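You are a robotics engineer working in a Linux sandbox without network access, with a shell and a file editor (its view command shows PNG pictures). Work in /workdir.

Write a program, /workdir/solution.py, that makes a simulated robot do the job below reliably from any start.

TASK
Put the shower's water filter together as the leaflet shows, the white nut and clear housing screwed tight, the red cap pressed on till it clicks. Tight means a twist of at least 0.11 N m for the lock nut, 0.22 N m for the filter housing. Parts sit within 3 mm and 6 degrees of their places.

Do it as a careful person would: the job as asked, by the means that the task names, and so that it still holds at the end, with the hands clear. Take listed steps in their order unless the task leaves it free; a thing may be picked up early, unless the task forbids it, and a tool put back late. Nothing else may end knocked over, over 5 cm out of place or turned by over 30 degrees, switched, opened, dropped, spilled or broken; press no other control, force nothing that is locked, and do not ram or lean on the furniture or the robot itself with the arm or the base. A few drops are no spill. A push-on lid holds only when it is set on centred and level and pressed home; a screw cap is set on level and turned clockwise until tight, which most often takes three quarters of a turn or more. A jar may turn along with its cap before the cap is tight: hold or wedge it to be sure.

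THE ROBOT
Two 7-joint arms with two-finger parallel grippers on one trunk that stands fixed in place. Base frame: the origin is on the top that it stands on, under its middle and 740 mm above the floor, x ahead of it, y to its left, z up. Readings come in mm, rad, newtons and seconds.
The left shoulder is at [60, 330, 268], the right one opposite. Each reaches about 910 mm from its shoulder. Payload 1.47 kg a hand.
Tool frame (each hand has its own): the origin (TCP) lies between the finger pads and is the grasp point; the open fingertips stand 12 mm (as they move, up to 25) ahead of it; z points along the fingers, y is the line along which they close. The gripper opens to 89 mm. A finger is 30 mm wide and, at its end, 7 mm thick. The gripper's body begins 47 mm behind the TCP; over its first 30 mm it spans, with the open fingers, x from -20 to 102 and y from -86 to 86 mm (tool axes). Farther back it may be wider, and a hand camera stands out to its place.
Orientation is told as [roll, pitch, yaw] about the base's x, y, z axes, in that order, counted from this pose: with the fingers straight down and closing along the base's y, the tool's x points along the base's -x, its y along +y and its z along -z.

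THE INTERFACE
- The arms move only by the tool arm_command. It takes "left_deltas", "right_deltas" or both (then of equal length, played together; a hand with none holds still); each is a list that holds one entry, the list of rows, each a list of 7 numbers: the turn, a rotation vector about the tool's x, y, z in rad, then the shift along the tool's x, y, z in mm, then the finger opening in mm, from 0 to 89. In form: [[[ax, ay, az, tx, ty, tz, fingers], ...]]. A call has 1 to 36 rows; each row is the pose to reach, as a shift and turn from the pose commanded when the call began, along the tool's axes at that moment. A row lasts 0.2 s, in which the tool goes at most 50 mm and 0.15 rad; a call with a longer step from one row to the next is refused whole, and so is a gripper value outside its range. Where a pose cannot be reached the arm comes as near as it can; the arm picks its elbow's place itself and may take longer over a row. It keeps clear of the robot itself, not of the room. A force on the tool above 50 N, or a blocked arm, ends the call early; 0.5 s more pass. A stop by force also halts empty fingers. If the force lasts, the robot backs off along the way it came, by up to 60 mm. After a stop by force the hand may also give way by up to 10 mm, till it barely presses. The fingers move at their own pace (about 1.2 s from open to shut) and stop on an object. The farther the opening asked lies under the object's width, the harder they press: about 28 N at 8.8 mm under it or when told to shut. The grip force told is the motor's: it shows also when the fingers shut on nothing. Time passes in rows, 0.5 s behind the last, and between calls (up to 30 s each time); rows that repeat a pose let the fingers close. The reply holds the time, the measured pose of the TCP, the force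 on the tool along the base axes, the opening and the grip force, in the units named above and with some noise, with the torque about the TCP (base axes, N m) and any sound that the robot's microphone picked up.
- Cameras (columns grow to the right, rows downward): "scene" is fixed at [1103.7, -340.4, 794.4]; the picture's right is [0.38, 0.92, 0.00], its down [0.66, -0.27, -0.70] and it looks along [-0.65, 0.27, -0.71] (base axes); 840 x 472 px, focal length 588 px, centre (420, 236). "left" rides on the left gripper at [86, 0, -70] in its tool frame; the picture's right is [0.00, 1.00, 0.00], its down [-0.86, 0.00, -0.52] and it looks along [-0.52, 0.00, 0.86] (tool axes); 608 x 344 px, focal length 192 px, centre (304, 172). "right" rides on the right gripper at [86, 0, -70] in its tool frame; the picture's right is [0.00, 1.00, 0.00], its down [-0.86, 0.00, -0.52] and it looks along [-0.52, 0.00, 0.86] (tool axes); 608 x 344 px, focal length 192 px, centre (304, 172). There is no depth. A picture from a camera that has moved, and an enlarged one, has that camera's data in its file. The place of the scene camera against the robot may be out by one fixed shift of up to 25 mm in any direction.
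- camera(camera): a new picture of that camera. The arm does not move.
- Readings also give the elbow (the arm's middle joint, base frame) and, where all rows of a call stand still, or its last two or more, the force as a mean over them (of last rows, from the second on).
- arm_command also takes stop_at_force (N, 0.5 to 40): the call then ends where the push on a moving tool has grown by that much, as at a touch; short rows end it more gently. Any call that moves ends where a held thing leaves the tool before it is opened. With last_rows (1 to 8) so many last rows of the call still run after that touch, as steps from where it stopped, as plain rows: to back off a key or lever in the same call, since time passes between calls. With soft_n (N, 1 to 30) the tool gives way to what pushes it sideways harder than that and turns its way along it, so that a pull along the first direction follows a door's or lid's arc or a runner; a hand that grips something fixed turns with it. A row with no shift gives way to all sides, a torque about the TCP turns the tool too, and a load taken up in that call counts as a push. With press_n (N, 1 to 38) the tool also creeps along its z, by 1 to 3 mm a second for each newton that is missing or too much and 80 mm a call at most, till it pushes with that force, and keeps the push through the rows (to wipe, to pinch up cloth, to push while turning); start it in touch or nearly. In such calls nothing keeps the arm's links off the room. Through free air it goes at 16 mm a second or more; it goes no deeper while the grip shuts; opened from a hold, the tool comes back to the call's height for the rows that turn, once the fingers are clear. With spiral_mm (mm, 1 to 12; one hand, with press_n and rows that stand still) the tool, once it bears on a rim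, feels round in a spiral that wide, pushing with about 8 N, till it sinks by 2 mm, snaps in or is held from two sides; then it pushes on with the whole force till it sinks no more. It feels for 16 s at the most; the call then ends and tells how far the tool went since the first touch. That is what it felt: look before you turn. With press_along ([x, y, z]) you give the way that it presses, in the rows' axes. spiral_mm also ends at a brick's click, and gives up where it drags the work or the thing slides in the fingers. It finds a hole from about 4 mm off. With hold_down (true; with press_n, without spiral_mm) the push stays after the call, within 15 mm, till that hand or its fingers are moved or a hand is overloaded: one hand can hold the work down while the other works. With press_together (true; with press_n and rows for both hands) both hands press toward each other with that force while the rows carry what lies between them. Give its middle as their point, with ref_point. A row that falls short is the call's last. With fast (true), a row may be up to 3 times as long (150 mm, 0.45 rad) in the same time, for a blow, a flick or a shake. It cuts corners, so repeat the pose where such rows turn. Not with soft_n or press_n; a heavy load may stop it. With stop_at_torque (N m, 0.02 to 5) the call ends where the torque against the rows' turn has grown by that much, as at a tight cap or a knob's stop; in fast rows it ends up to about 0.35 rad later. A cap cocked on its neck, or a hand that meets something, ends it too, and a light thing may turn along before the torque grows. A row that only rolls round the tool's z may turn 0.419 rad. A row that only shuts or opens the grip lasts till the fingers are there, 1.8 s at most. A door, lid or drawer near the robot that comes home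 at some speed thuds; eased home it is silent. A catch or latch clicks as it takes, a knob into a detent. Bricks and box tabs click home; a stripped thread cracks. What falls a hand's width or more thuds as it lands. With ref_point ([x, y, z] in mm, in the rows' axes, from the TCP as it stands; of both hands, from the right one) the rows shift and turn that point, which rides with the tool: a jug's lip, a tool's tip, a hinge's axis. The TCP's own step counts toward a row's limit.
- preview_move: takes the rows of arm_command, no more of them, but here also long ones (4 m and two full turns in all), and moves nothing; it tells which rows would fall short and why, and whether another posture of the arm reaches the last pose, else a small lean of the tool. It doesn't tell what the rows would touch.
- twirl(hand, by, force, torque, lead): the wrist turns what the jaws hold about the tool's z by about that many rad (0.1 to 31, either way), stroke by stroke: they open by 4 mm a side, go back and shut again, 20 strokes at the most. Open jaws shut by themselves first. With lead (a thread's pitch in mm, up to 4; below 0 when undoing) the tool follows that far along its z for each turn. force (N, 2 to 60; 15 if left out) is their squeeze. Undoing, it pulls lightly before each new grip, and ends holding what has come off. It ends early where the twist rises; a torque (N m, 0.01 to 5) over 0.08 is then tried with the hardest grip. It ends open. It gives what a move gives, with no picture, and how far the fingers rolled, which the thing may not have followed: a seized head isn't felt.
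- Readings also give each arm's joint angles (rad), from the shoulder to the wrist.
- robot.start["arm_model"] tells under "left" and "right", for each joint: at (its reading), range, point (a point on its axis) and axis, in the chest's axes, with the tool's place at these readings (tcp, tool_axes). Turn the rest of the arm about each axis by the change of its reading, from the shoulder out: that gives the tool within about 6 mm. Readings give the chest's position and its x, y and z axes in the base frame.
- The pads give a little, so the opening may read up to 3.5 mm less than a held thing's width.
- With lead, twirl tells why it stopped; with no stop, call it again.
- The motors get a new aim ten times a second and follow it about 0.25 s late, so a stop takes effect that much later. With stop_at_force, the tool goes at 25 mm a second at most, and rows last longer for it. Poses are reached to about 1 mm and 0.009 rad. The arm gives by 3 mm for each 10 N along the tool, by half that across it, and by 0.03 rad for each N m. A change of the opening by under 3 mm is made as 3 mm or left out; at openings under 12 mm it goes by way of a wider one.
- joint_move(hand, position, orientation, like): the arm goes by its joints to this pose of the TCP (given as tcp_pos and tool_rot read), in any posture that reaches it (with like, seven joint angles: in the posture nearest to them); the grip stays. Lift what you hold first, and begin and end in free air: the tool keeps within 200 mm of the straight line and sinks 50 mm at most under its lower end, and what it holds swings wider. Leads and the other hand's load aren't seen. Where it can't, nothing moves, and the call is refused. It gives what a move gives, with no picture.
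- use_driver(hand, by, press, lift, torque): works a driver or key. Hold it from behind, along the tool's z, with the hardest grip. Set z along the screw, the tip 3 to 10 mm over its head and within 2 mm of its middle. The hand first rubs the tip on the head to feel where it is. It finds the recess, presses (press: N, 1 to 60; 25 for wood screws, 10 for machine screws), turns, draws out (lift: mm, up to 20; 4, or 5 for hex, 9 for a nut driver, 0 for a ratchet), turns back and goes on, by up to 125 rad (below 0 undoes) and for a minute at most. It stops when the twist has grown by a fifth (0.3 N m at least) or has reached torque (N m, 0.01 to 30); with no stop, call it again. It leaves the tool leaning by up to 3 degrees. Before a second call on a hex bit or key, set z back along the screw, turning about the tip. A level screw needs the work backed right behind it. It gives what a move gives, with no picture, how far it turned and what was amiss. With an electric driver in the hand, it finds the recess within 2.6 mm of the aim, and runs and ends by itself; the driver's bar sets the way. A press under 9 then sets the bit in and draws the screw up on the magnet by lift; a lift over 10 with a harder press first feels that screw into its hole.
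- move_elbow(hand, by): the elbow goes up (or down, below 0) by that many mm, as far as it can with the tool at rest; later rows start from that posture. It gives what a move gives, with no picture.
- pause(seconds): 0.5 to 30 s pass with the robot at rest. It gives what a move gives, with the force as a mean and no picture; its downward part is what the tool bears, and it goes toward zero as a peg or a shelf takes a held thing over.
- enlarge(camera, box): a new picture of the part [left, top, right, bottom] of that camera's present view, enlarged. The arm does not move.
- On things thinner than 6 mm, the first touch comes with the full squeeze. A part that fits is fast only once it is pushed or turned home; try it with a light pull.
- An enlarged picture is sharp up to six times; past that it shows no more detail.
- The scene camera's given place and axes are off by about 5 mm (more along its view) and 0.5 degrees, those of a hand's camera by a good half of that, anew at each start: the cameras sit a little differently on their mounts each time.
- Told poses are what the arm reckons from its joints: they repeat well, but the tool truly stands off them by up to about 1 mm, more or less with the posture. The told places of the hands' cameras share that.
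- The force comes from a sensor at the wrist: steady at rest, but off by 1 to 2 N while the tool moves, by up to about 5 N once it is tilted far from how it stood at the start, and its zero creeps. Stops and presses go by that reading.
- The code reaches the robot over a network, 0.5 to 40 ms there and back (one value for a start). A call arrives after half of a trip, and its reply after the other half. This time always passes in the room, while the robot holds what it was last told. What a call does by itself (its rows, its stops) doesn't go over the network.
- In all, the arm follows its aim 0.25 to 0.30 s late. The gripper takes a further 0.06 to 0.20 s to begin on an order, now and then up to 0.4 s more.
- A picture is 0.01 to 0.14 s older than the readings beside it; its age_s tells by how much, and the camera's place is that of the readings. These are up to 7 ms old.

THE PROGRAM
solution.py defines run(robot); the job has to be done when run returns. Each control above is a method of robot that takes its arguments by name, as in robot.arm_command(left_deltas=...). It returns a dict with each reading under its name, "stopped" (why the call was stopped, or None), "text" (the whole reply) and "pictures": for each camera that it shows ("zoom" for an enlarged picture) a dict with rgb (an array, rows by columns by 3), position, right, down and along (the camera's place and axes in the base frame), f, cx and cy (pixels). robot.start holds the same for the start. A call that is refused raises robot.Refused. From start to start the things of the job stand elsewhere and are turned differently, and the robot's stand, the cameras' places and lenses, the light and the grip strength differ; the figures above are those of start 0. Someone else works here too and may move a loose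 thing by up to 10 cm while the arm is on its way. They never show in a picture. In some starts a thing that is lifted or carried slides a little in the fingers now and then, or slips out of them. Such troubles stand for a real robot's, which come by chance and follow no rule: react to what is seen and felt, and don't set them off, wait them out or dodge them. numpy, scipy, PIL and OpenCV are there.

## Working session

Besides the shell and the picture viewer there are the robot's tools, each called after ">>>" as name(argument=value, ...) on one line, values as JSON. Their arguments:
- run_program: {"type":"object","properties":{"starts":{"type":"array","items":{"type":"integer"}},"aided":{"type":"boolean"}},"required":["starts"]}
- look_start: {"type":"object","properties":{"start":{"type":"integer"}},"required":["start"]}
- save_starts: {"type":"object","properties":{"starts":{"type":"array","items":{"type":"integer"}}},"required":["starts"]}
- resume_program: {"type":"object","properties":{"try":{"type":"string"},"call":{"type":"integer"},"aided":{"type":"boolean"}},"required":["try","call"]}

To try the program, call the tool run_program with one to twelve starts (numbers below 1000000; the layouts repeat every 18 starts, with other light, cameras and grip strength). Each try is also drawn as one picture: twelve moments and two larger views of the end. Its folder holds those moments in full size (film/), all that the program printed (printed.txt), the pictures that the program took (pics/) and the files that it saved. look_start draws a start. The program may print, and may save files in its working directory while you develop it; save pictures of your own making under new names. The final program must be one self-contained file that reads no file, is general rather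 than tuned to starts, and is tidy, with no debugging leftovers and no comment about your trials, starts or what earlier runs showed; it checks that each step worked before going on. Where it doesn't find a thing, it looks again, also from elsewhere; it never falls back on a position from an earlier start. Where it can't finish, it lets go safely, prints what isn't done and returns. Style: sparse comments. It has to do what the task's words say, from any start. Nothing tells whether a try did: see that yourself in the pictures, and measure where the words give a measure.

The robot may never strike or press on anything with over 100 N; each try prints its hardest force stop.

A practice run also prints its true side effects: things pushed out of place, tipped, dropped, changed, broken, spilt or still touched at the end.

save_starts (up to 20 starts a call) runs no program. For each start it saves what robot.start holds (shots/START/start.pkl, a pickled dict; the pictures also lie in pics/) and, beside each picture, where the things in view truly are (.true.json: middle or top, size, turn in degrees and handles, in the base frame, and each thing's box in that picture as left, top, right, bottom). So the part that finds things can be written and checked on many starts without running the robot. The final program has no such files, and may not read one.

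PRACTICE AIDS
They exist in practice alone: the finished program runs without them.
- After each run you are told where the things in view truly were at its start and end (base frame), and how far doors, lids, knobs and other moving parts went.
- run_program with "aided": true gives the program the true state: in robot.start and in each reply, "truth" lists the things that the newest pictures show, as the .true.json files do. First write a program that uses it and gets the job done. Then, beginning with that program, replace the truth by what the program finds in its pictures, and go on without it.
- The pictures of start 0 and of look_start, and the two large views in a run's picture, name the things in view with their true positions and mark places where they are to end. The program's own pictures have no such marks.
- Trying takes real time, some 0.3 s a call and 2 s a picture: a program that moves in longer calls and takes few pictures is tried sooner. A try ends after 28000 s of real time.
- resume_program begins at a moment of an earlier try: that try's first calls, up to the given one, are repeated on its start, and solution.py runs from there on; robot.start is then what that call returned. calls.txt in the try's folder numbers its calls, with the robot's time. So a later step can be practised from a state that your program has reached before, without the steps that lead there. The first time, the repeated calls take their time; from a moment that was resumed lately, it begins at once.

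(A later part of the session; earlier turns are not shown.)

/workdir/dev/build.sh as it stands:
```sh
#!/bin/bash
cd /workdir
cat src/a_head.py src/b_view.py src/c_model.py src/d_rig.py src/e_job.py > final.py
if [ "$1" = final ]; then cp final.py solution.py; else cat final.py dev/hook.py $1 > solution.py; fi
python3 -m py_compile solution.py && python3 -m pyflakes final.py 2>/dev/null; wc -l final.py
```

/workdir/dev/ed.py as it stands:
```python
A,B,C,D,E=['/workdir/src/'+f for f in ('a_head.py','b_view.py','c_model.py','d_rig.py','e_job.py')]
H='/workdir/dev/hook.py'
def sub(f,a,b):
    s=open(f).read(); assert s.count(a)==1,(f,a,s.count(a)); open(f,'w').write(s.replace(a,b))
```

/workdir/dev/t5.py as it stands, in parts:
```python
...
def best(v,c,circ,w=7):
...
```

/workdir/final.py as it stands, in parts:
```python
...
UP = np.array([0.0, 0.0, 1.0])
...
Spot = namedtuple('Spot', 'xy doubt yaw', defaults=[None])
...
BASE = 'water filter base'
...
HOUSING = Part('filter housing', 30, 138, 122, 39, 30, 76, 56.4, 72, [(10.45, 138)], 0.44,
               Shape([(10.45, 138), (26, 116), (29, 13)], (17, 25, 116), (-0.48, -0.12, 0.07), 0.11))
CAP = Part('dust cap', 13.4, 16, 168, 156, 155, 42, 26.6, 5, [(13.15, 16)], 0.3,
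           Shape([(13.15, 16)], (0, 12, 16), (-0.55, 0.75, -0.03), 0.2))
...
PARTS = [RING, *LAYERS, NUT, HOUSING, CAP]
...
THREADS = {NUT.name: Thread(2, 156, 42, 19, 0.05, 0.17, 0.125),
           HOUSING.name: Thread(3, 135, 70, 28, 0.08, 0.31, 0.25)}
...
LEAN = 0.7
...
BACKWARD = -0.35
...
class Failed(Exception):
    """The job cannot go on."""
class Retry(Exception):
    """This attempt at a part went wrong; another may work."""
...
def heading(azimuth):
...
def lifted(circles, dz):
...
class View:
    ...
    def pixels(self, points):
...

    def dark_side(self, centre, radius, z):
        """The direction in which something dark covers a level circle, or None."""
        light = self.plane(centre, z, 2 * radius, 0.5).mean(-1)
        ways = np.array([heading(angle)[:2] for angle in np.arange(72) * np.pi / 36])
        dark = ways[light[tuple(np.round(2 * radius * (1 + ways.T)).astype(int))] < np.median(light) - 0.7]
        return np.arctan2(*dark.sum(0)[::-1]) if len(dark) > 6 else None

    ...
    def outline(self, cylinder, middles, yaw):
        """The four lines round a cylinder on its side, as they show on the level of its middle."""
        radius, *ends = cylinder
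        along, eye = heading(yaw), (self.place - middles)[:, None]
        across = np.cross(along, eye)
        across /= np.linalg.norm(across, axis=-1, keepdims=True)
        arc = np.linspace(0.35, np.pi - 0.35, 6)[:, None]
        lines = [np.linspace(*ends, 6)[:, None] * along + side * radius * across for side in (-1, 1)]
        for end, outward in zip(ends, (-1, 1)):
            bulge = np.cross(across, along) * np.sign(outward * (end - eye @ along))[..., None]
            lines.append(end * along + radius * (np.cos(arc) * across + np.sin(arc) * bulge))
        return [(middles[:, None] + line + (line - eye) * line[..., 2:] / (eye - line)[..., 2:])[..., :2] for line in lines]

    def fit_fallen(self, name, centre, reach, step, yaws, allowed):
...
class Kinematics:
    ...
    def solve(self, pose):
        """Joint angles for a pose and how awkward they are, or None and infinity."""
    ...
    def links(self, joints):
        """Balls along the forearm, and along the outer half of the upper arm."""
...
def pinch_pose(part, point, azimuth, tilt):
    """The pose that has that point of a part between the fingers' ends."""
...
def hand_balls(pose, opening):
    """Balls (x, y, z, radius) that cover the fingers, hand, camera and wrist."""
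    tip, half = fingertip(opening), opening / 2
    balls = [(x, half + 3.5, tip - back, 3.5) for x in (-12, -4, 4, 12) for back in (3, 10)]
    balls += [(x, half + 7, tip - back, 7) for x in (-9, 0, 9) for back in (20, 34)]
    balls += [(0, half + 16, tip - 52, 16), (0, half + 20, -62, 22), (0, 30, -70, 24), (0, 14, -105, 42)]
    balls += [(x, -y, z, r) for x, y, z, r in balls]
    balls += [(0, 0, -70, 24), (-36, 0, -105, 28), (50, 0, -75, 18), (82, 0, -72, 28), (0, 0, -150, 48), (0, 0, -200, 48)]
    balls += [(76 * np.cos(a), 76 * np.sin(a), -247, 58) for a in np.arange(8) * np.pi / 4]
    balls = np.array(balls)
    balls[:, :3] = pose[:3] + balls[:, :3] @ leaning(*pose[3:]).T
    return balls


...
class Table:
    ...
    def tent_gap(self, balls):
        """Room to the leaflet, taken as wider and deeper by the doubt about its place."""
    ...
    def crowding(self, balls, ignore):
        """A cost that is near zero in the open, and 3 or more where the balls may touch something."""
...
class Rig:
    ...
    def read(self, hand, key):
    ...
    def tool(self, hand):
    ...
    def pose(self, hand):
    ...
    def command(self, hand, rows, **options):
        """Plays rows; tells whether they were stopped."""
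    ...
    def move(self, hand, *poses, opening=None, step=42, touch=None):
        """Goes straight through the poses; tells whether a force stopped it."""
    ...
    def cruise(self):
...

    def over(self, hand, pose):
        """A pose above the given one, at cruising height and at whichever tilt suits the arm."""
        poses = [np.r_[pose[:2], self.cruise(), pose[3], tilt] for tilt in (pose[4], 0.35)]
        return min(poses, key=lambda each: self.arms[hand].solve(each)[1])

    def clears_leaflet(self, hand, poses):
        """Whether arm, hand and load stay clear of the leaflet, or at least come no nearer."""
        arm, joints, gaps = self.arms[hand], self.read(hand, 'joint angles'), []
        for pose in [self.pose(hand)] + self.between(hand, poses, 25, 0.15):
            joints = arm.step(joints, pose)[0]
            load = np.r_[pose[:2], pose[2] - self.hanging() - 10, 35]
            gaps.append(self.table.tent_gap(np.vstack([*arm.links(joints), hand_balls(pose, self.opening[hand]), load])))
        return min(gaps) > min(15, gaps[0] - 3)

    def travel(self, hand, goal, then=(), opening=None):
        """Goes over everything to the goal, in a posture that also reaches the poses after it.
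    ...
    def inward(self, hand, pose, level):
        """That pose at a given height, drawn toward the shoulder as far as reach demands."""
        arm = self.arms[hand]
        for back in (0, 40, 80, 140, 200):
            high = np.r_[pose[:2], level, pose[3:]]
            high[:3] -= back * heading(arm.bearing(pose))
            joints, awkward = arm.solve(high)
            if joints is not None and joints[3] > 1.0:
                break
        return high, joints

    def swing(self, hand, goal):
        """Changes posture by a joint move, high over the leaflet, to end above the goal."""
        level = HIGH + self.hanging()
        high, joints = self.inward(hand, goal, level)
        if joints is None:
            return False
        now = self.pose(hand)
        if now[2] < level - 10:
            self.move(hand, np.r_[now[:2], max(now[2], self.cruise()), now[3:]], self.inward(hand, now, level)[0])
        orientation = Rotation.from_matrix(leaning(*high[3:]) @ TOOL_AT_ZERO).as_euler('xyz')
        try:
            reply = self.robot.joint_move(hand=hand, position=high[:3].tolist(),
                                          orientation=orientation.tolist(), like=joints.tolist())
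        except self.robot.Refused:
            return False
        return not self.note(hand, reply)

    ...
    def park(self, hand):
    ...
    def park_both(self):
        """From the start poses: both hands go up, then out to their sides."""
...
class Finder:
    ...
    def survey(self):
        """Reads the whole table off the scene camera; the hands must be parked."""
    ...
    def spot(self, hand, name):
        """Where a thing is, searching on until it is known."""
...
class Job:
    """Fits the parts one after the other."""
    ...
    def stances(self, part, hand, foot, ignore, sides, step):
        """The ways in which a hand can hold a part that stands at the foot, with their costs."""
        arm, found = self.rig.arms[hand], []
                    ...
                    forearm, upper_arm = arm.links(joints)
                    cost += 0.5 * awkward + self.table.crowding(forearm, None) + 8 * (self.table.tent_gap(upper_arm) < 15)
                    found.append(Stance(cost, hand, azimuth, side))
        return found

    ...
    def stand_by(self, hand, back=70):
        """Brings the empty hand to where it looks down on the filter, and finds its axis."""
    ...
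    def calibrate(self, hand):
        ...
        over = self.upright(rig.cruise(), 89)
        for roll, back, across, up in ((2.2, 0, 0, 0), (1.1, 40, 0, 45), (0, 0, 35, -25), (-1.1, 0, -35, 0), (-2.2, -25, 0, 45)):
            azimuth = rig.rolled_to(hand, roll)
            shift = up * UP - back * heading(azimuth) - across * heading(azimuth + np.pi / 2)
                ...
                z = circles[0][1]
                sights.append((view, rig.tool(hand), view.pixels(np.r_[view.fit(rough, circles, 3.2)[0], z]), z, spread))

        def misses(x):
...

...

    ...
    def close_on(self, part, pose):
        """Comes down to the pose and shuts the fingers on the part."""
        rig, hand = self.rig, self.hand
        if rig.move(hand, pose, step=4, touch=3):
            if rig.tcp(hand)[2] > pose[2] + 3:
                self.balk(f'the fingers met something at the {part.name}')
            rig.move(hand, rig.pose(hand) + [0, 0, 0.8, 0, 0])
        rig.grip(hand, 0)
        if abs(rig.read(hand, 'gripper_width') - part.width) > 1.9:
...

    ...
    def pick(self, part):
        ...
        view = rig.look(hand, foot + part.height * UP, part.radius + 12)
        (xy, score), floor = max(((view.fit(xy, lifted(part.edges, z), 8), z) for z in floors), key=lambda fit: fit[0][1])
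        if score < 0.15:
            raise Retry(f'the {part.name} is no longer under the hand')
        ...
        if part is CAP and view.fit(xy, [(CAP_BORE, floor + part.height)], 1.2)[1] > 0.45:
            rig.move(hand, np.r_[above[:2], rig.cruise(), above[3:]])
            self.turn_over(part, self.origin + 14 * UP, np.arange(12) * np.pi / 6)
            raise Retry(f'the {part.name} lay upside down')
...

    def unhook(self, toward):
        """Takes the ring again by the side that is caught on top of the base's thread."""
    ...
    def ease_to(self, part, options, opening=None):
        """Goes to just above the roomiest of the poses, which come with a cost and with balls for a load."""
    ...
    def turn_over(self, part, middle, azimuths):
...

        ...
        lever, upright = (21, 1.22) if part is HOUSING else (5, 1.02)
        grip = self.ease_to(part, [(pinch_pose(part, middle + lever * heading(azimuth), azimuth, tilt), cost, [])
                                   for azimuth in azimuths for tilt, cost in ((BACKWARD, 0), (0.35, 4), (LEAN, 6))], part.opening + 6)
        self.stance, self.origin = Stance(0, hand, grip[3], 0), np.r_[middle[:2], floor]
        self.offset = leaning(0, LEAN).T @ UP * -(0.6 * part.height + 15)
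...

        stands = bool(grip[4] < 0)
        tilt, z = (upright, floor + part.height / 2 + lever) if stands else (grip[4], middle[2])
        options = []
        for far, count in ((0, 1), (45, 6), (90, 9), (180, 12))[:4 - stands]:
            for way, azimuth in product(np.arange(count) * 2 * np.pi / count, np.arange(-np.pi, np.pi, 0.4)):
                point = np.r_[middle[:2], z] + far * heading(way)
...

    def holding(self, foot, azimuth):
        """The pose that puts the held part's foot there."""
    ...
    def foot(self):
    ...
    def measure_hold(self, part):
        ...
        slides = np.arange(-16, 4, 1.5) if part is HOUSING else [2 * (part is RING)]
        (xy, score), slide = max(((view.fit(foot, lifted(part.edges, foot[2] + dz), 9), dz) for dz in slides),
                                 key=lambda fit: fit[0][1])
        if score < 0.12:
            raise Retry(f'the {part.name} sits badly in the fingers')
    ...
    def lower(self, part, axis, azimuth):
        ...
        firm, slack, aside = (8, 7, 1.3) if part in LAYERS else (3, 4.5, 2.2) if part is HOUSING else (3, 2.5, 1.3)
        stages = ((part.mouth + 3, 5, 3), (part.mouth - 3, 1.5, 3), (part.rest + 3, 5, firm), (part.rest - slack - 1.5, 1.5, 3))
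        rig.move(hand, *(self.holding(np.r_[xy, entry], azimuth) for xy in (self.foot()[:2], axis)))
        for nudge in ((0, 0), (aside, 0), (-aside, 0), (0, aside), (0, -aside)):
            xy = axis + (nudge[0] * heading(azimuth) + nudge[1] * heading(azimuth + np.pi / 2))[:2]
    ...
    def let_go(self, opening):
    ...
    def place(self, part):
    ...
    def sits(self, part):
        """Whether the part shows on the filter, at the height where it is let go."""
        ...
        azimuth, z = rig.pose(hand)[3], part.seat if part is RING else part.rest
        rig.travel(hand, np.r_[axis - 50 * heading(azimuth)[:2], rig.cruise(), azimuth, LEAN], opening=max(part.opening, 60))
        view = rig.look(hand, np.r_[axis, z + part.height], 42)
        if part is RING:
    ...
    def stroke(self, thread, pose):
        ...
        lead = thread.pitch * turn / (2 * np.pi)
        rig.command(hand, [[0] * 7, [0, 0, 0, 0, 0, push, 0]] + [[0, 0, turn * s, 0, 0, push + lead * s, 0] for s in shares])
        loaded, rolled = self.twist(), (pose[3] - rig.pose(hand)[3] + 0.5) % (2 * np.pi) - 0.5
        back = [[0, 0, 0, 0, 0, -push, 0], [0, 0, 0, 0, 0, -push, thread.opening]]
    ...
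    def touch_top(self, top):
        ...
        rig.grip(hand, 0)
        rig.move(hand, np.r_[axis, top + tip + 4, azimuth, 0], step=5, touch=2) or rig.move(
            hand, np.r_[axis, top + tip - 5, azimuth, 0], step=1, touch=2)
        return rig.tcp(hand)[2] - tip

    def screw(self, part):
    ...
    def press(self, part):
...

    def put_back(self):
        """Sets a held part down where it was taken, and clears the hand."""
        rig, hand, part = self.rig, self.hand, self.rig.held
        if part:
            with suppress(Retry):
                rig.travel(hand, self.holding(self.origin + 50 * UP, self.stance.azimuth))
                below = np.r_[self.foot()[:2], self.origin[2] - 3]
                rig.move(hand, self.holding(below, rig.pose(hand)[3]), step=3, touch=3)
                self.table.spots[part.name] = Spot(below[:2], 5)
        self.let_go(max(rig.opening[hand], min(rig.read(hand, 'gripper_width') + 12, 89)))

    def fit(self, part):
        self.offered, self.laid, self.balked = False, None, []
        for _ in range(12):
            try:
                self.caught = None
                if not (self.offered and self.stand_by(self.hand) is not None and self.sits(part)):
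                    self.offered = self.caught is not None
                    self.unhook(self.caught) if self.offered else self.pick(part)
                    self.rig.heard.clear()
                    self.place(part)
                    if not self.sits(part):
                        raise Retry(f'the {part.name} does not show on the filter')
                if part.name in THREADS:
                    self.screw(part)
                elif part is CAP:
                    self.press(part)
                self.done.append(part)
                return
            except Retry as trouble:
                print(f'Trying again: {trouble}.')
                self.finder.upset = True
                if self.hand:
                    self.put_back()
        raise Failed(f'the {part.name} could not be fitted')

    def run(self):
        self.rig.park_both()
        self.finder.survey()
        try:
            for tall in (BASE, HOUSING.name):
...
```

```bash
cd /workdir; cp -r src /tmp/src_before_tidy; cat > /tmp/p.py <<'EOF'
from ed import *
sub(B,"""        return [(middles[:, None] + line + (line - eye) * line[..., 2:] / (eye - line)[..., 2:])[..., :2] for line in lines]
""","""        lines = [line + (line - eye) * line[..., 2:] / (eye - line)[..., 2:] for line in lines]
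        return [(middles[:, None] + line)[..., :2] for line in lines]
""")
sub(C,"""    balls += [(0, 0, -70, 24), (-36, 0, -105, 28), (50, 0, -75, 18), (82, 0, -72, 28), (0, 0, -150, 48), (0, 0, -200, 48)]
""","""    balls += [(0, 0, -70, 24), (-36, 0, -105, 28), (50, 0, -75, 18), (82, 0, -72, 28)]
    balls += [(0, 0, -150, 48), (0, 0, -200, 48)]
""")
sub(D,"""            gaps.append(self.table.tent_gap(np.vstack([*arm.links(joints), hand_balls(pose, self.opening[hand]), load])))
""","""            balls = np.vstack([*arm.links(joints), hand_balls(pose, self.opening[hand]), load])
            gaps.append(self.table.tent_gap(balls))
""")
sub(D,"""            joints, awkward = arm.solve(high)
""","""            joints = arm.solve(high)[0]
""")
sub(D,"""            self.move(hand, np.r_[now[:2], max(now[2], self.cruise()), now[3:]], self.inward(hand, now, level)[0])
""","""            self.rise(hand)
            self.move(hand, self.inward(hand, now, level)[0])
""")
sub(D,"""    def over(self, hand, pose):
""","""    def rise(self, hand):
        \"\"\"Goes straight up to cruising height, or as far as the arm reaches.\"\"\"
        now = self.pose(hand)
        if now[2] < self.cruise() - 1:
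            self.move(hand, np.r_[now[:2], self.cruise(), now[3:]])

    def over(self, hand, pose):
""")
sub(E,"""        rig, hand = self.rig, self.hand
        rig.held = None
        rig.grip(hand, opening)
        now = rig.pose(hand)
        rig.move(hand, np.r_[now[:2], max(now[2], rig.cruise()), now[3:]])
""","""        self.rig.held = None
        self.rig.grip(self.hand, opening)
        self.rig.rise(self.hand)
""")
sub(E,"""            rig.move(hand, np.r_[above[:2], rig.cruise(), above[3:]])
""","""            rig.rise(hand)
""")
sub(E,"""                    cost += 0.5 * awkward + self.table.crowding(forearm, None) + 8 * (self.table.tent_gap(upper_arm) < 15)
""","""                    cost += 0.5 * awkward + self.table.crowding(forearm, None)
                    cost += 8 * (self.table.tent_gap(upper_arm) < 15)
""")
sub(E,"""        for roll, back, across, up in ((2.2, 0, 0, 0), (1.1, 40, 0, 45), (0, 0, 35, -25), (-1.1, 0, -35, 0), (-2.2, -25, 0, 45)):
""","""        outlooks = ((2.2, 0, 0, 0), (1.1, 40, 0, 45), (0, 0, 35, -25), (-1.1, 0, -35, 0), (-2.2, -25, 0, 45))
        for roll, back, across, up in outlooks:
""")
sub(E,"""                sights.append((view, rig.tool(hand), view.pixels(np.r_[view.fit(rough, circles, 3.2)[0], z]), z, spread))
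""","""                pixel = view.pixels(np.r_[view.fit(rough, circles, 3.2)[0], z])
                sights.append((view, rig.tool(hand), pixel, z, spread))
""")
sub(E,"""        (xy, score), floor = max(((view.fit(xy, lifted(part.edges, z), 8), z) for z in floors), key=lambda fit: fit[0][1])
""","""        xy, score, floor = view.fit_level(xy, part.edges, floors, 8)
""")
sub(E,"""        (xy, score), slide = max(((view.fit(foot, lifted(part.edges, foot[2] + dz), 9), dz) for dz in slides),
                                 key=lambda fit: fit[0][1])
""","""        xy, score, slide = view.fit_level(foot, lifted(part.edges, foot[2]), slides, 9)
""")
sub(B,"""    def dark_side(self, centre, radius, z):
""","""    def fit_level(self, centre, circles, lifts, reach):
        \"\"\"The same for circles that may stand higher by any of the lifts, with the lift that suits best.\"\"\"
        return max(((*self.fit(centre, lifted(circles, dz), reach), dz) for dz in lifts), key=lambda fit: fit[1])

    def dark_side(self, centre, radius, z):
""")
sub(E,"""        grip = self.ease_to(part, [(pinch_pose(part, middle + lever * heading(azimuth), azimuth, tilt), cost, [])
                                   for azimuth in azimuths for tilt, cost in ((BACKWARD, 0), (0.35, 4), (LEAN, 6))], part.opening + 6)
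""","""        options = [(pinch_pose(part, middle + lever * heading(azimuth), azimuth, tilt), cost, [])
                   for azimuth in azimuths for tilt, cost in ((BACKWARD, 0), (0.35, 4), (LEAN, 6))]
        grip = self.ease_to(part, options, part.opening + 6)
""")
sub(E,"""        stands = bool(grip[4] < 0)
""","""        stands = grip[4] < 0
""")
sub(E,"""        options = []
        for far, count in ((0, 1), (45, 6), (90, 9), (180, 12))[:4 - stands]:
""","""        rounds = [(0, 1), (45, 6), (90, 9)] + ([] if stands else [(180, 12)])
        options = []
        for far, count in rounds:
""")
sub(E,"""        stages = ((part.mouth + 3, 5, 3), (part.mouth - 3, 1.5, 3), (part.rest + 3, 5, firm), (part.rest - slack - 1.5, 1.5, 3))
""","""        stages = ((part.mouth + 3, 5, 3), (part.mouth - 3, 1.5, 3),
                  (part.rest + 3, 5, firm), (part.rest - slack - 1.5, 1.5, 3))
""")
sub(E,"""        rig.travel(hand, np.r_[axis - 50 * heading(azimuth)[:2], rig.cruise(), azimuth, LEAN], opening=max(part.opening, 60))
""","""        outlook = np.r_[axis - 50 * heading(azimuth)[:2], rig.cruise(), azimuth, LEAN]
        rig.travel(hand, outlook, opening=max(part.opening, 60))
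""")
sub(E,"""        rig.command(hand, [[0] * 7, [0, 0, 0, 0, 0, push, 0]] + [[0, 0, turn * s, 0, 0, push + lead * s, 0] for s in shares])
""","""        forth = [[0] * 7, [0, 0, 0, 0, 0, push, 0]]
        rig.command(hand, forth + [[0, 0, turn * s, 0, 0, push + lead * s, 0] for s in shares])
""")
sub(E,"""        rig.move(hand, np.r_[axis, top + tip + 4, azimuth, 0], step=5, touch=2) or rig.move(
            hand, np.r_[axis, top + tip - 5, azimuth, 0], step=1, touch=2)
""","""        if not rig.move(hand, np.r_[axis, top + tip + 4, azimuth, 0], step=5, touch=2):
            rig.move(hand, np.r_[axis, top + tip - 5, azimuth, 0], step=1, touch=2)
""")
s=open(E).read()
i=s.index("    def put_back(self):"); 
s=s[:i]+'''    def put_back(self):
        """Sets a held part down where it was taken, and clears the hand."""
        rig, hand, part = self.rig, self.hand, self.rig.held
        if part:
            with suppress(Retry):
                rig.travel(hand, self.holding(self.origin + 50 * UP, self.stance.azimuth))
                below = np.r_[self.foot()[:2], self.origin[2] - 3]
                for _ in range(3):
                    rig.move(hand, self.holding(below, rig.pose(hand)[3]), step=3, touch=3)
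                    if self.foot()[2] < below[2] + 25:
                        break
                self.table.spots[part.name] = Spot(below[:2], 5)
        if hand:
            with suppress(Retry):
                self.let_go(max(rig.opening[hand], min(rig.read(hand, 'gripper_width') + 12, 89)))

    def put_on(self, part):
        """Gets the part onto the filter, unless an earlier attempt has left it there."""
        self.caught = None
        if self.offered:
            self.stand_by(self.hand)
            if self.sits(part):
                return
        self.offered = self.caught is not None
        if self.offered:
            self.unhook(self.caught)
        else:
            self.pick(part)
        self.rig.heard.clear()
        self.place(part)
        if not self.sits(part):
            raise Retry(f'the {part.name} does not show on the filter')

    def fit(self, part):
        self.offered, self.laid, self.balked = False, None, []
        for _ in range(12):
            try:
                self.put_on(part)
                if part.name in THREADS:
                    self.screw(part)
                elif part is CAP:
                    self.press(part)
                self.done.append(part)
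                return
            except Retry as trouble:
                print(f'Trying again: {trouble}.')
                self.finder.upset = True
                self.put_back()
        raise Failed(f'the {part.name} could not be fitted')

    def run(self):
        try:
            self.rig.park_both()
            self.finder.survey()
            for tall in (BASE, HOUSING.name):
                self.finder.spot(None, tall)
            for part in PARTS:
                self.fit(part)
            print('The filter is put together.')
        except (Failed, Retry, self.rig.robot.Refused) as trouble:
            print(f'Stopped: {trouble}. Not done:', ', '.join(part.name for part in PARTS if part not in self.done))
            self.put_back()
        if self.hand:
            with suppress(Retry):
                self.rig.park(self.hand)


def run(robot):
    Job(robot).run()
'''
open(E,'w').write(s)
EOF
cd dev && PYTHONPATH=. python3 /tmp/p.py && cd .. && dev/build.sh && awk 'length>120 {print FILENAME": "FNR": "length}' src/*.py; for n in $(grep -oE "^[A-Z_, ]+ =" src/a_head.py | tr -d '=,' ); do c=$(grep -cw $n final.py); [ $c -lt 2 ] && echo unused $n; done; grep -oE "def [a-z_]+" final.py | cut -c5- | sort -u | while read n; do c=$(grep -cw $n final.py); [ $c -lt 2 ] && echo unused $n; done
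```

```text
1427 final.py
```

```bash
cd /workdir; cat > /tmp/p.py <<'EOF'
from ed import *
sub(E,"except (Failed, Retry, self.rig.robot.Refused) as trouble:","except Exception as trouble:")
EOF
cd dev && PYTHONPATH=. python3 /tmp/p.py && cd .. && dev/build.sh
```

```text
1427 final.py
```

>>> run_program(starts=[100,101,102,103,104,105,106,107,108,109,110,111], aided=false)

```text
start 100: the program ran to its end; ended at 504 s after 336 calls; force stops 0; side effects: none; picture: runs/035_start100/film.png
truly, at the start (base frame, mm): water filter base middle [490.0, -181.0, 69.0], turned -45.0 degrees; sealing ring middle [656.0, -214.0, 14.0], turned 89.0 degrees; steel strainer middle [336.0, -175.0, 9.0], turned 77.0 degrees; gold cartridge middle [204.0, -247.0, 14.0], turned -15.0 degrees; orange cartridge middle [263.0, -157.0, 14.0], turned 77.0 degrees; black cartridge middle [318.0, -253.0, 14.0], turned 77.0 degrees; sediment pad middle [115.0, -105.0, 5.0], turned -86.0 degrees; lock nut middle [632.0, -132.0, 12.0], turned 89.0 degrees; filter housing middle [768.0, -159.0, 73.0], turned 89.0 degrees; dust cap middle [695.0, -133.0, 12.0], turned 89.0 degrees; filter leaflet middle [632.0, 80.0, 133.0], turned 3.0 degrees; small red t-shirt middle [296.0, 146.0, 11.0], its own corners (two of the hem, then the upper outer ends) [[269.0, 255.0, 12.0], [343.0, 255.0, 8.0], [362.0, 176.0, 9.0], [231.0, 174.0, 11.0]], the middle of its top edge [291.0, 258.0, 8.0], 27% lying open; filter layer tray middle [254.0, -196.0, 7.0], turned -13.0 degrees; filter housing tray middle [706.0, -178.0, 7.0], turned -1.0 degrees
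truly, at the end (base frame, mm): water filter base middle [494.0, -181.0, 69.0], turned 106.0 degrees; sealing ring middle [495.0, -181.0, 27.0], turned -124.0 degrees; steel strainer middle [494.0, -181.0, 47.0], turned -142.0 degrees; gold cartridge middle [495.0, -181.0, 62.0], turned -101.0 degrees; orange cartridge middle [494.0, -181.0, 82.0], turned -136.0 degrees; black cartridge middle [495.0, -181.0, 102.0], turned -137.0 degrees; sediment pad middle [495.0, -181.0, 117.0], turned 26.0 degrees; lock nut middle [494.0, -181.0, 130.0], turned -134.0 degrees; filter housing middle [494.0, -181.0, 99.0], turned 146.0 degrees; dust cap middle [494.0, -181.0, 163.0], turned 87.0 degrees
The lock nut took a twist of 0.24 N m.
The filter housing took a twist of 0.37 N m.
The filter is put together.
t 504.0 real 818 cpu 23

start 101: the program ran to its end; ended at 536 s after 356 calls; force stops 0; side effects: none; picture: runs/035_start101/film.png
truly, at the start (base frame, mm): water filter base middle [486.0, -119.0, 69.0], turned -137.0 degrees; sealing ring middle [656.0, -187.0, 14.0], turned 84.0 degrees; steel strainer middle [325.0, -140.0, 9.0], turned 90.0 degrees; gold cartridge middle [238.0, -240.0, 14.0], turned -120.0 degrees; orange cartridge middle [250.0, -140.0, 14.0], turned 90.0 degrees; black cartridge middle [325.0, -220.0, 14.0], turned 90.0 degrees; sediment pad middle [175.0, -140.0, 9.0], turned 90.0 degrees; lock nut middle [640.0, -103.0, 12.0], turned 84.0 degrees; filter housing middle [773.0, -143.0, 73.0], turned 84.0 degrees; dust cap middle [702.0, -110.0, 12.0], turned 84.0 degrees; small red t-shirt middle [296.0, 146.0, 11.0], its own corners (two of the hem, then the upper outer ends) [[269.0, 255.0, 12.0],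 [343.0, 255.0, 8.0], [362.0, 176.0, 9.0], [231.0, 174.0, 11.0]], the middle of its top edge [291.0, 258.0, 8.0], 27% lying open; filter layer tray middle [250.0, -180.0, 7.0], turned 0.0 degrees; filter leaflet middle [734.0, 140.0, 133.0], turned 13.0 degrees; filter housing tray middle [709.0, -156.0, 7.0], turned -6.0 degrees
truly, at the end (base frame, mm): water filter base middle [491.0, -120.0, 69.0], turned 98.0 degrees; sealing ring middle [491.0, -121.0, 27.0], turned -43.0 degrees; steel strainer middle [491.0, -120.0, 47.0], turned -40.0 degrees; gold cartridge middle [491.0, -121.0, 62.0], turned 98.0 degrees; orange cartridge middle [492.0, -121.0, 82.0], turned -50.0 degrees; black cartridge middle [492.0, -121.0, 102.0], turned -41.0 degrees; sediment pad middle [491.0, -120.0, 117.0], turned -55.0 degrees; lock nut middle [491.0, -120.0, 130.0], turned -56.0 degrees; filter housing middle [491.0, -120.0, 99.0], turned 153.0 degrees; dust cap middle [491.0, -120.0, 163.0], turned 81.0 degrees
Trying again: the gold cartridge is no longer under the hand.
The lock nut took a twist of 0.22 N m.
The filter housing took a twist of 0.32 N m.
The filter is put together.
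t 536.0 real 898 cpu 25

start 102: the program ran to its end; ended at 541 s after 356 calls; force stops 0; side effects: none; picture: runs/035_start102/film.png
truly, at the start (base frame, mm): water filter base middle [519.0, 157.0, 69.0], turned -169.0 degrees; sealing ring middle [566.0, 310.0, 14.0], turned 180.0 degrees; steel strainer middle [490.0, -25.0, 9.0], turned -180.0 degrees; gold cartridge middle [586.0, -103.0, 14.0], turned -55.0 degrees; orange cartridge middle [490.0, -100.0, 14.0], turned -180.0 degrees; black cartridge middle [570.0, -25.0, 14.0], turned -180.0 degrees; sediment pad middle [422.0, -209.0, 5.0], turned 8.0 degrees; lock nut middle [485.0, 285.0, 12.0], turned 180.0 degrees; filter housing middle [510.0, 422.0, 73.0], turned 180.0 degrees; dust cap middle [485.0, 348.0, 12.0], turned 180.0 degrees; filter leaflet middle [259.0, 278.0, 133.0], turned 80.0 degrees; filter housing tray middle [530.0, 360.0, 7.0], turned 90.0 degrees; filter layer tray middle [530.0, -100.0, 7.0], turned 90.0 degrees; small red t-shirt middle [204.0, -54.0, 11.0], its own corners (two of the hem, then the upper outer ends) [[95.0, -81.0, 12.0], [95.0, -7.0, 8.0], [174.0, 12.0, 9.0], [176.0, -119.0, 11.0]], the middle of its top edge [92.0, -59.0, 8.0], 27% lying open
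truly, at the end (base frame, mm): water filter base middle [522.0, 150.0, 69.0], turned -17.0 degrees; sealing ring middle [522.0, 151.0, 27.0], turned -19.0 degrees; steel strainer middle [521.0, 150.0, 47.0], turned -29.0 degrees; gold cartridge middle [522.0, 151.0, 62.0], turned 135.0 degrees; orange cartridge middle [522.0, 151.0, 82.0], turned -26.0 degrees; black cartridge middle [522.0, 150.0, 102.0], turned -26.0 degrees; sediment pad middle [522.0, 150.0, 117.0], turned 170.0 degrees; lock nut middle [522.0, 150.0, 130.0], turned 0.0 degrees; filter housing middle [522.0, 150.0, 99.0], turned -127.0 degrees; dust cap middle [522.0, 150.0, 163.0], turned 178.0 degrees; filter leaflet middle [259.0, 278.0, 133.0], turned 80.0 degrees
The lock nut took a twist of 0.28 N m.
The filter housing took a twist of 0.37 N m.
The filter is put together.
t 540.6 real 835 cpu 25

start 103: the program ran to its end; ended at 589 s after 397 calls; force stops 0; side effects: none; picture: runs/035_start103/film.png
truly, at the start (base frame, mm): water filter base middle [507.0, -177.0, 69.0], turned -39.0 degrees; sealing ring middle [656.0, -206.0, 14.0], turned 93.0 degrees; steel strainer middle [330.0, -139.0, 9.0], turned 89.0 degrees; gold cartridge middle [210.0, -204.0, 14.0], turned -3.0 degrees; orange cartridge middle [255.0, -138.0, 14.0], turned 89.0 degrees; black cartridge middle [329.0, -219.0, 14.0], turned 89.0 degrees; sediment pad middle [160.0, -115.0, 9.0], turned -104.0 degrees; lock nut middle [627.0, -127.0, 12.0], turned 93.0 degrees; filter housing middle [765.0, -144.0, 73.0], turned 93.0 degrees; dust cap middle [690.0, -123.0, 12.0], turned 93.0 degrees; filter leaflet middle [671.0, 143.0, 133.0], turned -11.0 degrees; small red t-shirt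 middle [296.0, 146.0, 11.0], its own corners (two of the hem, then the upper outer ends) [[269.0, 255.0, 12.0], [343.0, 255.0, 8.0], [362.0, 176.0, 9.0], [231.0, 174.0, 11.0]], the middle of its top edge [291.0, 258.0, 8.0], 27% lying open; filter layer tray middle [254.0, -178.0, 7.0], turned -1.0 degrees; filter housing tray middle [704.0, -168.0, 7.0], turned 3.0 degrees
truly, at the end (base frame, mm): water filter base middle [507.0, -176.0, 69.0], turned 109.0 degrees; sealing ring middle [506.0, -176.0, 27.0], turned -128.0 degrees; steel strainer middle [507.0, -175.0, 47.0], turned -132.0 degrees; gold cartridge middle [507.0, -176.0, 62.0], turned 136.0 degrees; orange cartridge middle [508.0, -176.0, 82.0], turned -127.0 degrees; black cartridge middle [508.0, -176.0, 102.0], turned -128.0 degrees; sediment pad middle [507.0, -175.0, 117.0], turned 28.0 degrees; lock nut middle [507.0, -176.0, 130.0], turned -138.0 degrees; filter housing middle [507.0, -176.0, 99.0], turned 146.0 degrees; dust cap middle [507.0, -176.0, 163.0], turned 89.0 degrees
Trying again: the sediment pad lay too near the rim of a tray and was slid clear.
Trying again: the sediment pad lay too near the rim of a tray and was slid clear.
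Trying again: the sediment pad lay too near the rim of a tray and was slid clear.
The lock nut took a twist of 0.17 N m.
The filter housing took a twist of 0.35 N m.
The filter is put together.
t 588.9 real 954 cpu 28

start 104: the program ran to its end; ended at 530 s after 349 calls; force stops 0; side effects: none; picture: runs/035_start104/film.png
truly, at the start (base frame, mm): water filter base middle [528.0, -123.0, 69.0], turned -81.0 degrees; sealing ring middle [660.0, -216.0, 14.0], turned 90.0 degrees; steel strainer middle [338.0, -175.0, 9.0], turned 82.0 degrees; gold cartridge middle [216.0, -250.0, 14.0], turned 50.0 degrees; orange cartridge middle [264.0, -165.0, 14.0], turned 82.0 degrees; black cartridge middle [328.0, -255.0, 14.0], turned 82.0 degrees; sediment pad middle [190.0, -155.0, 9.0], turned 82.0 degrees; lock nut middle [635.0, -135.0, 12.0], turned 90.0 degrees; filter housing middle [772.0, -160.0, 73.0], turned 90.0 degrees; dust cap middle [698.0, -135.0, 12.0], turned 90.0 degrees; small red t-shirt middle [296.0, 146.0, 11.0], its own corners (two of the hem, then the upper outer ends) [[269.0, 255.0, 12.0], [343.0, 255.0, 8.0], [362.0, 176.0, 9.0], [231.0, 174.0, 11.0]], the middle of its top edge [291.0, 258.0, 8.0], 27% lying open; filter layer tray middle [259.0, -205.0, 7.0], turned -8.0 degrees; filter leaflet middle [722.0, 126.0, 133.0], turned 17.0 degrees
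truly, at the end (base frame, mm): water filter base middle [534.0, -125.0, 69.0], turned 155.0 degrees; sealing ring middle [535.0, -125.0, 27.0], turned -41.0 degrees; steel strainer middle [534.0, -125.0, 47.0], turned -52.0 degrees; gold cartridge middle [533.0, -125.0, 62.0], turned 63.0 degrees; orange cartridge middle [533.0, -125.0, 82.0], turned -45.0 degrees; black cartridge middle [534.0, -125.0, 102.0], turned -45.0 degrees; sediment pad middle [534.0, -125.0, 117.0], turned -89.0 degrees; lock nut middle [534.0, -125.0, 130.0], turned -44.0 degrees; filter housing middle [534.0, -125.0, 99.0], turned 168.0 degrees; dust cap middle [534.0, -125.0, 164.0], turned 88.0 degrees
Trying again: the sediment pad is no longer under the hand.
The lock nut took a twist of 0.22 N m.
The filter housing took a twist of 0.35 N m.
The filter is put together.
t 529.7 real 821 cpu 27

start 105: the program ran to its end; ended at 556 s after 378 calls; force stops 0; side effects: none; picture: runs/035_start105/film.png
truly, at the start (base frame, mm): water filter base middle [459.0, -164.0, 69.0], turned 95.0 degrees; sealing ring middle [642.0, -188.0, 14.0], turned 88.0 degrees; steel strainer middle [329.0, -124.0, 9.0], turned 95.0 degrees; gold cartridge middle [234.0, -213.0, 14.0], turned 123.0 degrees; orange cartridge middle [255.0, -130.0, 14.0], turned 95.0 degrees; black cartridge middle [336.0, -204.0, 14.0], turned 95.0 degrees; sediment pad middle [173.0, -289.0, 5.0], turned -67.0 degrees; lock nut middle [621.0, -106.0, 12.0], turned 88.0 degrees; filter housing middle [756.0, -137.0, 73.0], turned 88.0 degrees; dust cap middle [683.0, -109.0, 12.0], turned 88.0 degrees; small red t-shirt middle [296.0, 146.0, 11.0], its own corners (two of the hem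, then the upper outer ends) [[269.0, 255.0, 12.0], [343.0, 255.0, 8.0], [362.0, 176.0, 9.0], [231.0, 174.0, 11.0]], the middle of its top edge [291.0, 258.0, 8.0], 27% lying open; filter layer tray middle [258.0, -170.0, 7.0], turned 5.0 degrees; filter leaflet middle [741.0, 147.0, 133.0], turned -3.0 degrees
truly, at the end (base frame, mm): water filter base middle [464.0, -165.0, 69.0], turned -33.0 degrees; sealing ring middle [464.0, -165.0, 27.0], turned -42.0 degrees; steel strainer middle [464.0, -165.0, 47.0], turned -26.0 degrees; gold cartridge middle [463.0, -165.0, 62.0], turned 15.0 degrees; orange cartridge middle [463.0, -165.0, 82.0], turned -39.0 degrees; black cartridge middle [463.0, -166.0, 102.0], turned -33.0 degrees; sediment pad middle [463.0, -165.0, 117.0], turned 153.0 degrees; lock nut middle [464.0, -165.0, 130.0], turned -54.0 degrees; filter housing middle [464.0, -165.0, 99.0], turned -117.0 degrees; dust cap middle [464.0, -165.0, 163.0], turned 90.0 degrees
Trying again: the sediment pad lay too near the rim of a tray and was slid clear.
The lock nut took a twist of 0.18 N m.
The filter housing took a twist of 0.34 N m.
The filter is put together.
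t 556.2 real 917 cpu 26

start 106: the program ran to its end; ended at 497 s after 340 calls; force stops 0; side effects: none; picture: runs/035_start106/film.png
truly, at the start (base frame, mm): water filter base middle [475.0, -134.0, 69.0], turned 74.0 degrees; sealing ring middle [653.0, -186.0, 14.0], turned 83.0 degrees; steel strainer middle [325.0, -140.0, 9.0], turned 90.0 degrees; gold cartridge middle [104.0, -157.0, 10.0], turned -123.0 degrees; orange cartridge middle [250.0, -140.0, 14.0], turned 90.0 degrees; black cartridge middle [325.0, -220.0, 14.0], turned 90.0 degrees; sediment pad middle [199.0, -71.0, 5.0], turned 80.0 degrees; lock nut middle [638.0, -103.0, 12.0], turned 83.0 degrees; filter housing middle [771.0, -144.0, 73.0], turned 83.0 degrees; dust cap middle [700.0, -110.0, 12.0], turned 83.0 degrees; filter leaflet middle [649.0, 134.0, 133.0], turned 7.0 degrees; filter layer tray middle [250.0, -180.0, 7.0], turned 0.0 degrees; small red t-shirt middle [296.0, 146.0, 11.0], its own corners (two of the hem, then the upper outer ends) [[269.0, 255.0, 12.0], [343.0, 255.0, 8.0], [362.0, 176.0, 9.0], [231.0, 174.0, 11.0]], the middle of its top edge [291.0, 258.0, 8.0], 27% lying open; filter housing tray middle [707.0, -156.0, 7.0], turned -7.0 degrees
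truly, at the end (base frame, mm): water filter base middle [488.0, -133.0, 69.0], turned -154.0 degrees; sealing ring middle [487.0, -133.0, 27.0], turned -156.0 degrees; steel strainer middle [488.0, -133.0, 47.0], turned -142.0 degrees; gold cartridge middle [488.0, -132.0, 62.0], turned -48.0 degrees; orange cartridge middle [488.0, -132.0, 82.0], turned -136.0 degrees; black cartridge middle [488.0, -132.0, 102.0], turned -143.0 degrees; sediment pad middle [488.0, -132.0, 117.0], turned -158.0 degrees; lock nut middle [488.0, -133.0, 130.0], turned -157.0 degrees; filter housing middle [488.0, -133.0, 99.0], turned 127.0 degrees; dust cap middle [488.0, -133.0, 163.0], turned 81.0 degrees
The lock nut took a twist of 0.20 N m.
The filter housing took a twist of 0.32 N m.
The filter is put together.
t 496.8 real 790 cpu 23

start 107: the program ran to its end; ended at 609 s after 409 calls; force stops 0; side effects: none; picture: runs/035_start107/film.png
truly, at the start (base frame, mm): water filter base middle [533.0, -20.0, 69.0], turned 98.0 degrees; sealing ring middle [566.0, 210.0, 14.0], turned 180.0 degrees; steel strainer middle [473.0, -123.0, 9.0], turned -179.0 degrees; gold cartridge middle [509.0, -263.0, 14.0], turned 54.0 degrees; orange cartridge middle [474.0, -198.0, 14.0], turned -179.0 degrees; black cartridge middle [553.0, -122.0, 14.0], turned -179.0 degrees; sediment pad middle [638.0, -331.0, 5.0], turned 152.0 degrees; lock nut middle [485.0, 185.0, 12.0], turned 180.0 degrees; filter housing middle [510.0, 322.0, 73.0], turned 180.0 degrees; dust cap middle [485.0, 248.0, 12.0], turned 180.0 degrees; filter leaflet middle [249.0, 165.0, 133.0], turned 95.0 degrees; filter layer tray middle [514.0, -198.0, 7.0], turned 91.0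 degrees; filter housing tray middle [530.0, 260.0, 7.0], turned 90.0 degrees; small red t-shirt middle [204.0, -154.0, 11.0], its own corners (two of the hem, then the upper outer ends) [[95.0, -181.0, 12.0], [95.0, -107.0, 8.0], [174.0, -88.0, 9.0], [176.0, -219.0, 11.0]], the middle of its top edge [92.0, -159.0, 8.0], 27% lying open
truly, at the end (base frame, mm): water filter base middle [540.0, -20.0, 69.0], turned -42.0 degrees; sealing ring middle [539.0, -20.0, 27.0], turned 50.0 degrees; steel strainer middle [539.0, -20.0, 47.0], turned 46.0 degrees; gold cartridge middle [539.0, -21.0, 62.0], turned -64.0 degrees; orange cartridge middle [539.0, -20.0, 82.0], turned 50.0 degrees; black cartridge middle [539.0, -20.0, 102.0], turned 43.0 degrees; sediment pad middle [540.0, -20.0, 117.0], turned 27.0 degrees; lock nut middle [540.0, -20.0, 130.0], turned 80.0 degrees; filter housing middle [540.0, -20.0, 99.0], turned -56.0 degrees; dust cap middle [540.0, -20.0, 163.0], turned -165.0 degrees
Trying again: the views of the base do not agree.
Trying again: the views of the base do not agree.
The lock nut took a twist of 0.24 N m.
The filter housing took a twist of 0.38 N m.
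The filter is put together.
t 609.3 real 957 cpu 31

start 108: the program ran to its end; ended at 501 s after 333 calls; force stops 0; side effects: none; picture: runs/035_start108/film.png
truly, at the start (base frame, mm): water filter base middle [444.0, -150.0, 69.0], turned -3.0 degrees; sealing ring middle [666.0, -217.0, 14.0], turned 93.0 degrees; steel strainer middle [325.0, -140.0, 9.0], turned 90.0 degrees; gold cartridge middle [248.0, -214.0, 14.0], turned -149.0 degrees; orange cartridge middle [250.0, -140.0, 14.0], turned 90.0 degrees; black cartridge middle [325.0, -220.0, 14.0], turned 90.0 degrees; sediment pad middle [164.0, -167.0, 9.0], turned -54.0 degrees; lock nut middle [637.0, -138.0, 12.0], turned 93.0 degrees; filter housing middle [775.0, -156.0, 73.0], turned 93.0 degrees; dust cap middle [700.0, -135.0, 12.0], turned 93.0 degrees; filter layer tray middle [250.0, -180.0, 7.0], turned 0.0 degrees; filter leaflet middle [680.0, 140.0, 133.0], turned 12.0 degrees; small red t-shirt middle [296.0, 146.0, 11.0], its own corners (two of the hem, then the upper outer ends) [[269.0, 255.0, 12.0], [343.0, 255.0, 8.0], [362.0, 176.0, 9.0], [231.0, 174.0, 11.0]], the middle of its top edge [291.0, 258.0, 8.0], 27% lying open
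truly, at the end (base frame, mm): water filter base middle [444.0, -152.0, 69.0], turned 140.0 degrees; sealing ring middle [443.0, -153.0, 27.0], turned -120.0 degrees; steel strainer middle [444.0, -152.0, 47.0], turned -104.0 degrees; gold cartridge middle [444.0, -151.0, 62.0], turned -6.0 degrees; orange cartridge middle [444.0, -151.0, 82.0], turned -132.0 degrees; black cartridge middle [444.0, -152.0, 102.0], turned -132.0 degrees; sediment pad middle [443.0, -152.0, 117.0], turned 83.0 degrees; lock nut middle [444.0, -152.0, 130.0], turned -139.0 degrees; filter housing middle [444.0, -152.0, 99.0], turned 167.0 degrees; dust cap middle [444.0, -152.0, 163.0], turned 91.0 degrees
The lock nut took a twist of 0.22 N m.
The filter housing took a twist of 0.33 N m.
The filter is put together.
t 500.6 real 830 cpu 24

start 109: the program ran to its end; ended at 541 s after 364 calls; force stops 0; side effects: none; picture: runs/035_start109/film.png
truly, at the start (base frame, mm): water filter base middle [484.0, -107.0, 69.0], turned -71.0 degrees; sealing ring middle [636.0, -204.0, 14.0], turned 83.0 degrees; steel strainer middle [325.0, -140.0, 9.0], turned 90.0 degrees; gold cartridge middle [193.0, -237.0, 14.0], turned 101.0 degrees; orange cartridge middle [250.0, -140.0, 14.0], turned 90.0 degrees; black cartridge middle [325.0, -220.0, 14.0], turned 90.0 degrees; sediment pad middle [108.0, -216.0, 5.0], turned 89.0 degrees; lock nut middle [621.0, -121.0, 12.0], turned 83.0 degrees; filter housing middle [754.0, -162.0, 73.0], turned 83.0 degrees; dust cap middle [683.0, -128.0, 12.0], turned 83.0 degrees; small red t-shirt middle [296.0, 146.0, 11.0], its own corners (two of the hem, then the upper outer ends) [[269.0, 255.0, 12.0], [343.0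, 255.0, 8.0], [362.0, 176.0, 9.0], [231.0, 174.0, 11.0]], the middle of its top edge [291.0, 258.0, 8.0], 27% lying open; filter layer tray middle [250.0, -180.0, 7.0], turned 0.0 degrees
truly, at the end (base frame, mm): water filter base middle [499.0, -89.0, 69.0], turned 84.0 degrees; sealing ring middle [499.0, -90.0, 27.0], turned -123.0 degrees; steel strainer middle [499.0, -89.0, 47.0], turned -120.0 degrees; gold cartridge middle [499.0, -88.0, 62.0], turned -42.0 degrees; orange cartridge middle [499.0, -88.0, 82.0], turned -130.0 degrees; black cartridge middle [498.0, -89.0, 102.0], turned -122.0 degrees; sediment pad middle [499.0, -89.0, 117.0], turned 174.0 degrees; lock nut middle [499.0, -89.0, 130.0], turned -138.0 degrees; filter housing middle [499.0, -89.0, 99.0], turned -180.0 degrees; dust cap middle [499.0, -89.0, 163.0], turned 71.0 degrees
The lock nut took a twist of 0.22 N m.
The filter housing took a twist of 0.31 N m.
The filter is put together.
t 540.8 real 887 cpu 23

start 110: the program ran to its end; ended at 506 s after 341 calls; force stops 0; side effects: none; picture: runs/035_start110/film.png
truly, at the start (base frame, mm): water filter base middle [460.0, -3.0, 69.0], turned -50.0 degrees; sealing ring middle [551.0, 208.0, 14.0], turned 176.0 degrees; steel strainer middle [490.0, -125.0, 9.0], turned 180.0 degrees; gold cartridge middle [570.0, -216.0, 14.0], turned -9.0 degrees; orange cartridge middle [490.0, -200.0, 14.0], turned 180.0 degrees; black cartridge middle [570.0, -125.0, 14.0], turned 180.0 degrees; sediment pad middle [636.0, -292.0, 5.0], turned 132.0 degrees; lock nut middle [469.0, 189.0, 12.0], turned 176.0 degrees; filter housing middle [503.0, 324.0, 73.0], turned 176.0 degrees; dust cap middle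 [473.0, 252.0, 12.0], turned 176.0 degrees; filter leaflet middle [246.0, 164.0, 133.0], turned 92.0 degrees; filter layer tray middle [530.0, -200.0, 7.0], turned 90.0 degrees; filter housing tray middle [519.0, 260.0, 7.0], turned 86.0 degrees; small red t-shirt middle [204.0, -154.0, 11.0], its own corners (two of the hem, then the upper outer ends) [[95.0, -181.0, 12.0], [95.0, -107.0, 8.0], [174.0, -88.0, 9.0], [176.0, -219.0, 11.0]], the middle of its top edge [92.0, -159.0, 8.0], 27% lying open
truly, at the end (base frame, mm): water filter base middle [464.0, -2.0, 69.0], turned 114.0 degrees; sealing ring middle [464.0, -2.0, 27.0], turned -27.0 degrees; steel strainer middle [464.0, -2.0, 47.0], turned -20.0 degrees; gold cartridge middle [464.0, -1.0, 62.0], turned 151.0 degrees; orange cartridge middle [464.0, -1.0, 82.0], turned -20.0 degrees; black cartridge middle [464.0, -1.0, 102.0], turned -20.0 degrees; sediment pad middle [464.0, -1.0, 117.0], turned 21.0 degrees; lock nut middle [464.0, -2.0, 130.0], turned -40.0 degrees; filter housing middle [464.0, -2.0, 99.0], turned -112.0 degrees; dust cap middle [463.0, -1.0, 164.0], turned 162.0 degrees
The lock nut took a twist of 0.19 N m.
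The filter housing took a twist of 0.42 N m.
The filter is put together.
t 505.7 real 837 cpu 23

start 111: the program ran to its end; ended at 513 s after 341 calls; force stops 0; side effects: none; picture: runs/035_start111/film.png
truly, at the start (base frame, mm): water filter base middle [460.0, -146.0, 69.0], turned 72.0 degrees; sealing ring middle [660.0, -216.0, 14.0], turned 90.0 degrees; steel strainer middle [325.0, -140.0, 9.0], turned 90.0 degrees; gold cartridge middle [199.0, -300.0, 10.0], turned -11.0 degrees; orange cartridge middle [250.0, -140.0, 14.0], turned 90.0 degrees; black cartridge middle [325.0, -220.0, 14.0], turned 90.0 degrees; sediment pad middle [118.0, -75.0, 5.0], turned 72.0 degrees; lock nut middle [635.0, -135.0, 12.0], turned 90.0 degrees; filter housing middle [772.0, -160.0, 73.0], turned 90.0 degrees; dust cap middle [698.0, -135.0, 12.0], turned 90.0 degrees; filter leaflet middle [650.0, 124.0, 133.0], turned 12.0 degrees; filter layer tray middle [250.0, -180.0, 7.0], turned 0.0 degrees; small red t-shirt middle [296.0, 146.0, 11.0], its own corners (two of the hem, then the upper outer ends) [[269.0, 255.0, 12.0], [343.0, 255.0, 8.0], [362.0, 176.0, 9.0], [231.0, 174.0, 11.0]], the middle of its top edge [291.0, 258.0, 8.0], 27% lying open
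truly, at the end (base frame, mm): water filter base middle [465.0, -143.0, 69.0], turned -71.0 degrees; sealing ring middle [465.0, -143.0, 27.0], turned -39.0 degrees; steel strainer middle [465.0, -143.0, 47.0], turned -56.0 degrees; gold cartridge middle [465.0, -143.0, 62.0], turned -163.0 degrees; orange cartridge middle [465.0, -143.0, 82.0], turned -60.0 degrees; black cartridge middle [465.0, -144.0, 102.0], turned -60.0 degrees; sediment pad middle [466.0, -143.0, 117.0], turned -100.0 degrees; lock nut middle [465.0, -143.0, 130.0], turned -68.0 degrees; filter housing middle [465.0, -143.0, 99.0], turned 149.0 degrees; dust cap middle [465.0, -143.0, 163.0], turned 88.0 degrees
The lock nut took a twist of 0.19 N m.
The filter housing took a twist of 0.42 N m.
The filter is put together.
t 513.3 real 848 cpu 24
```

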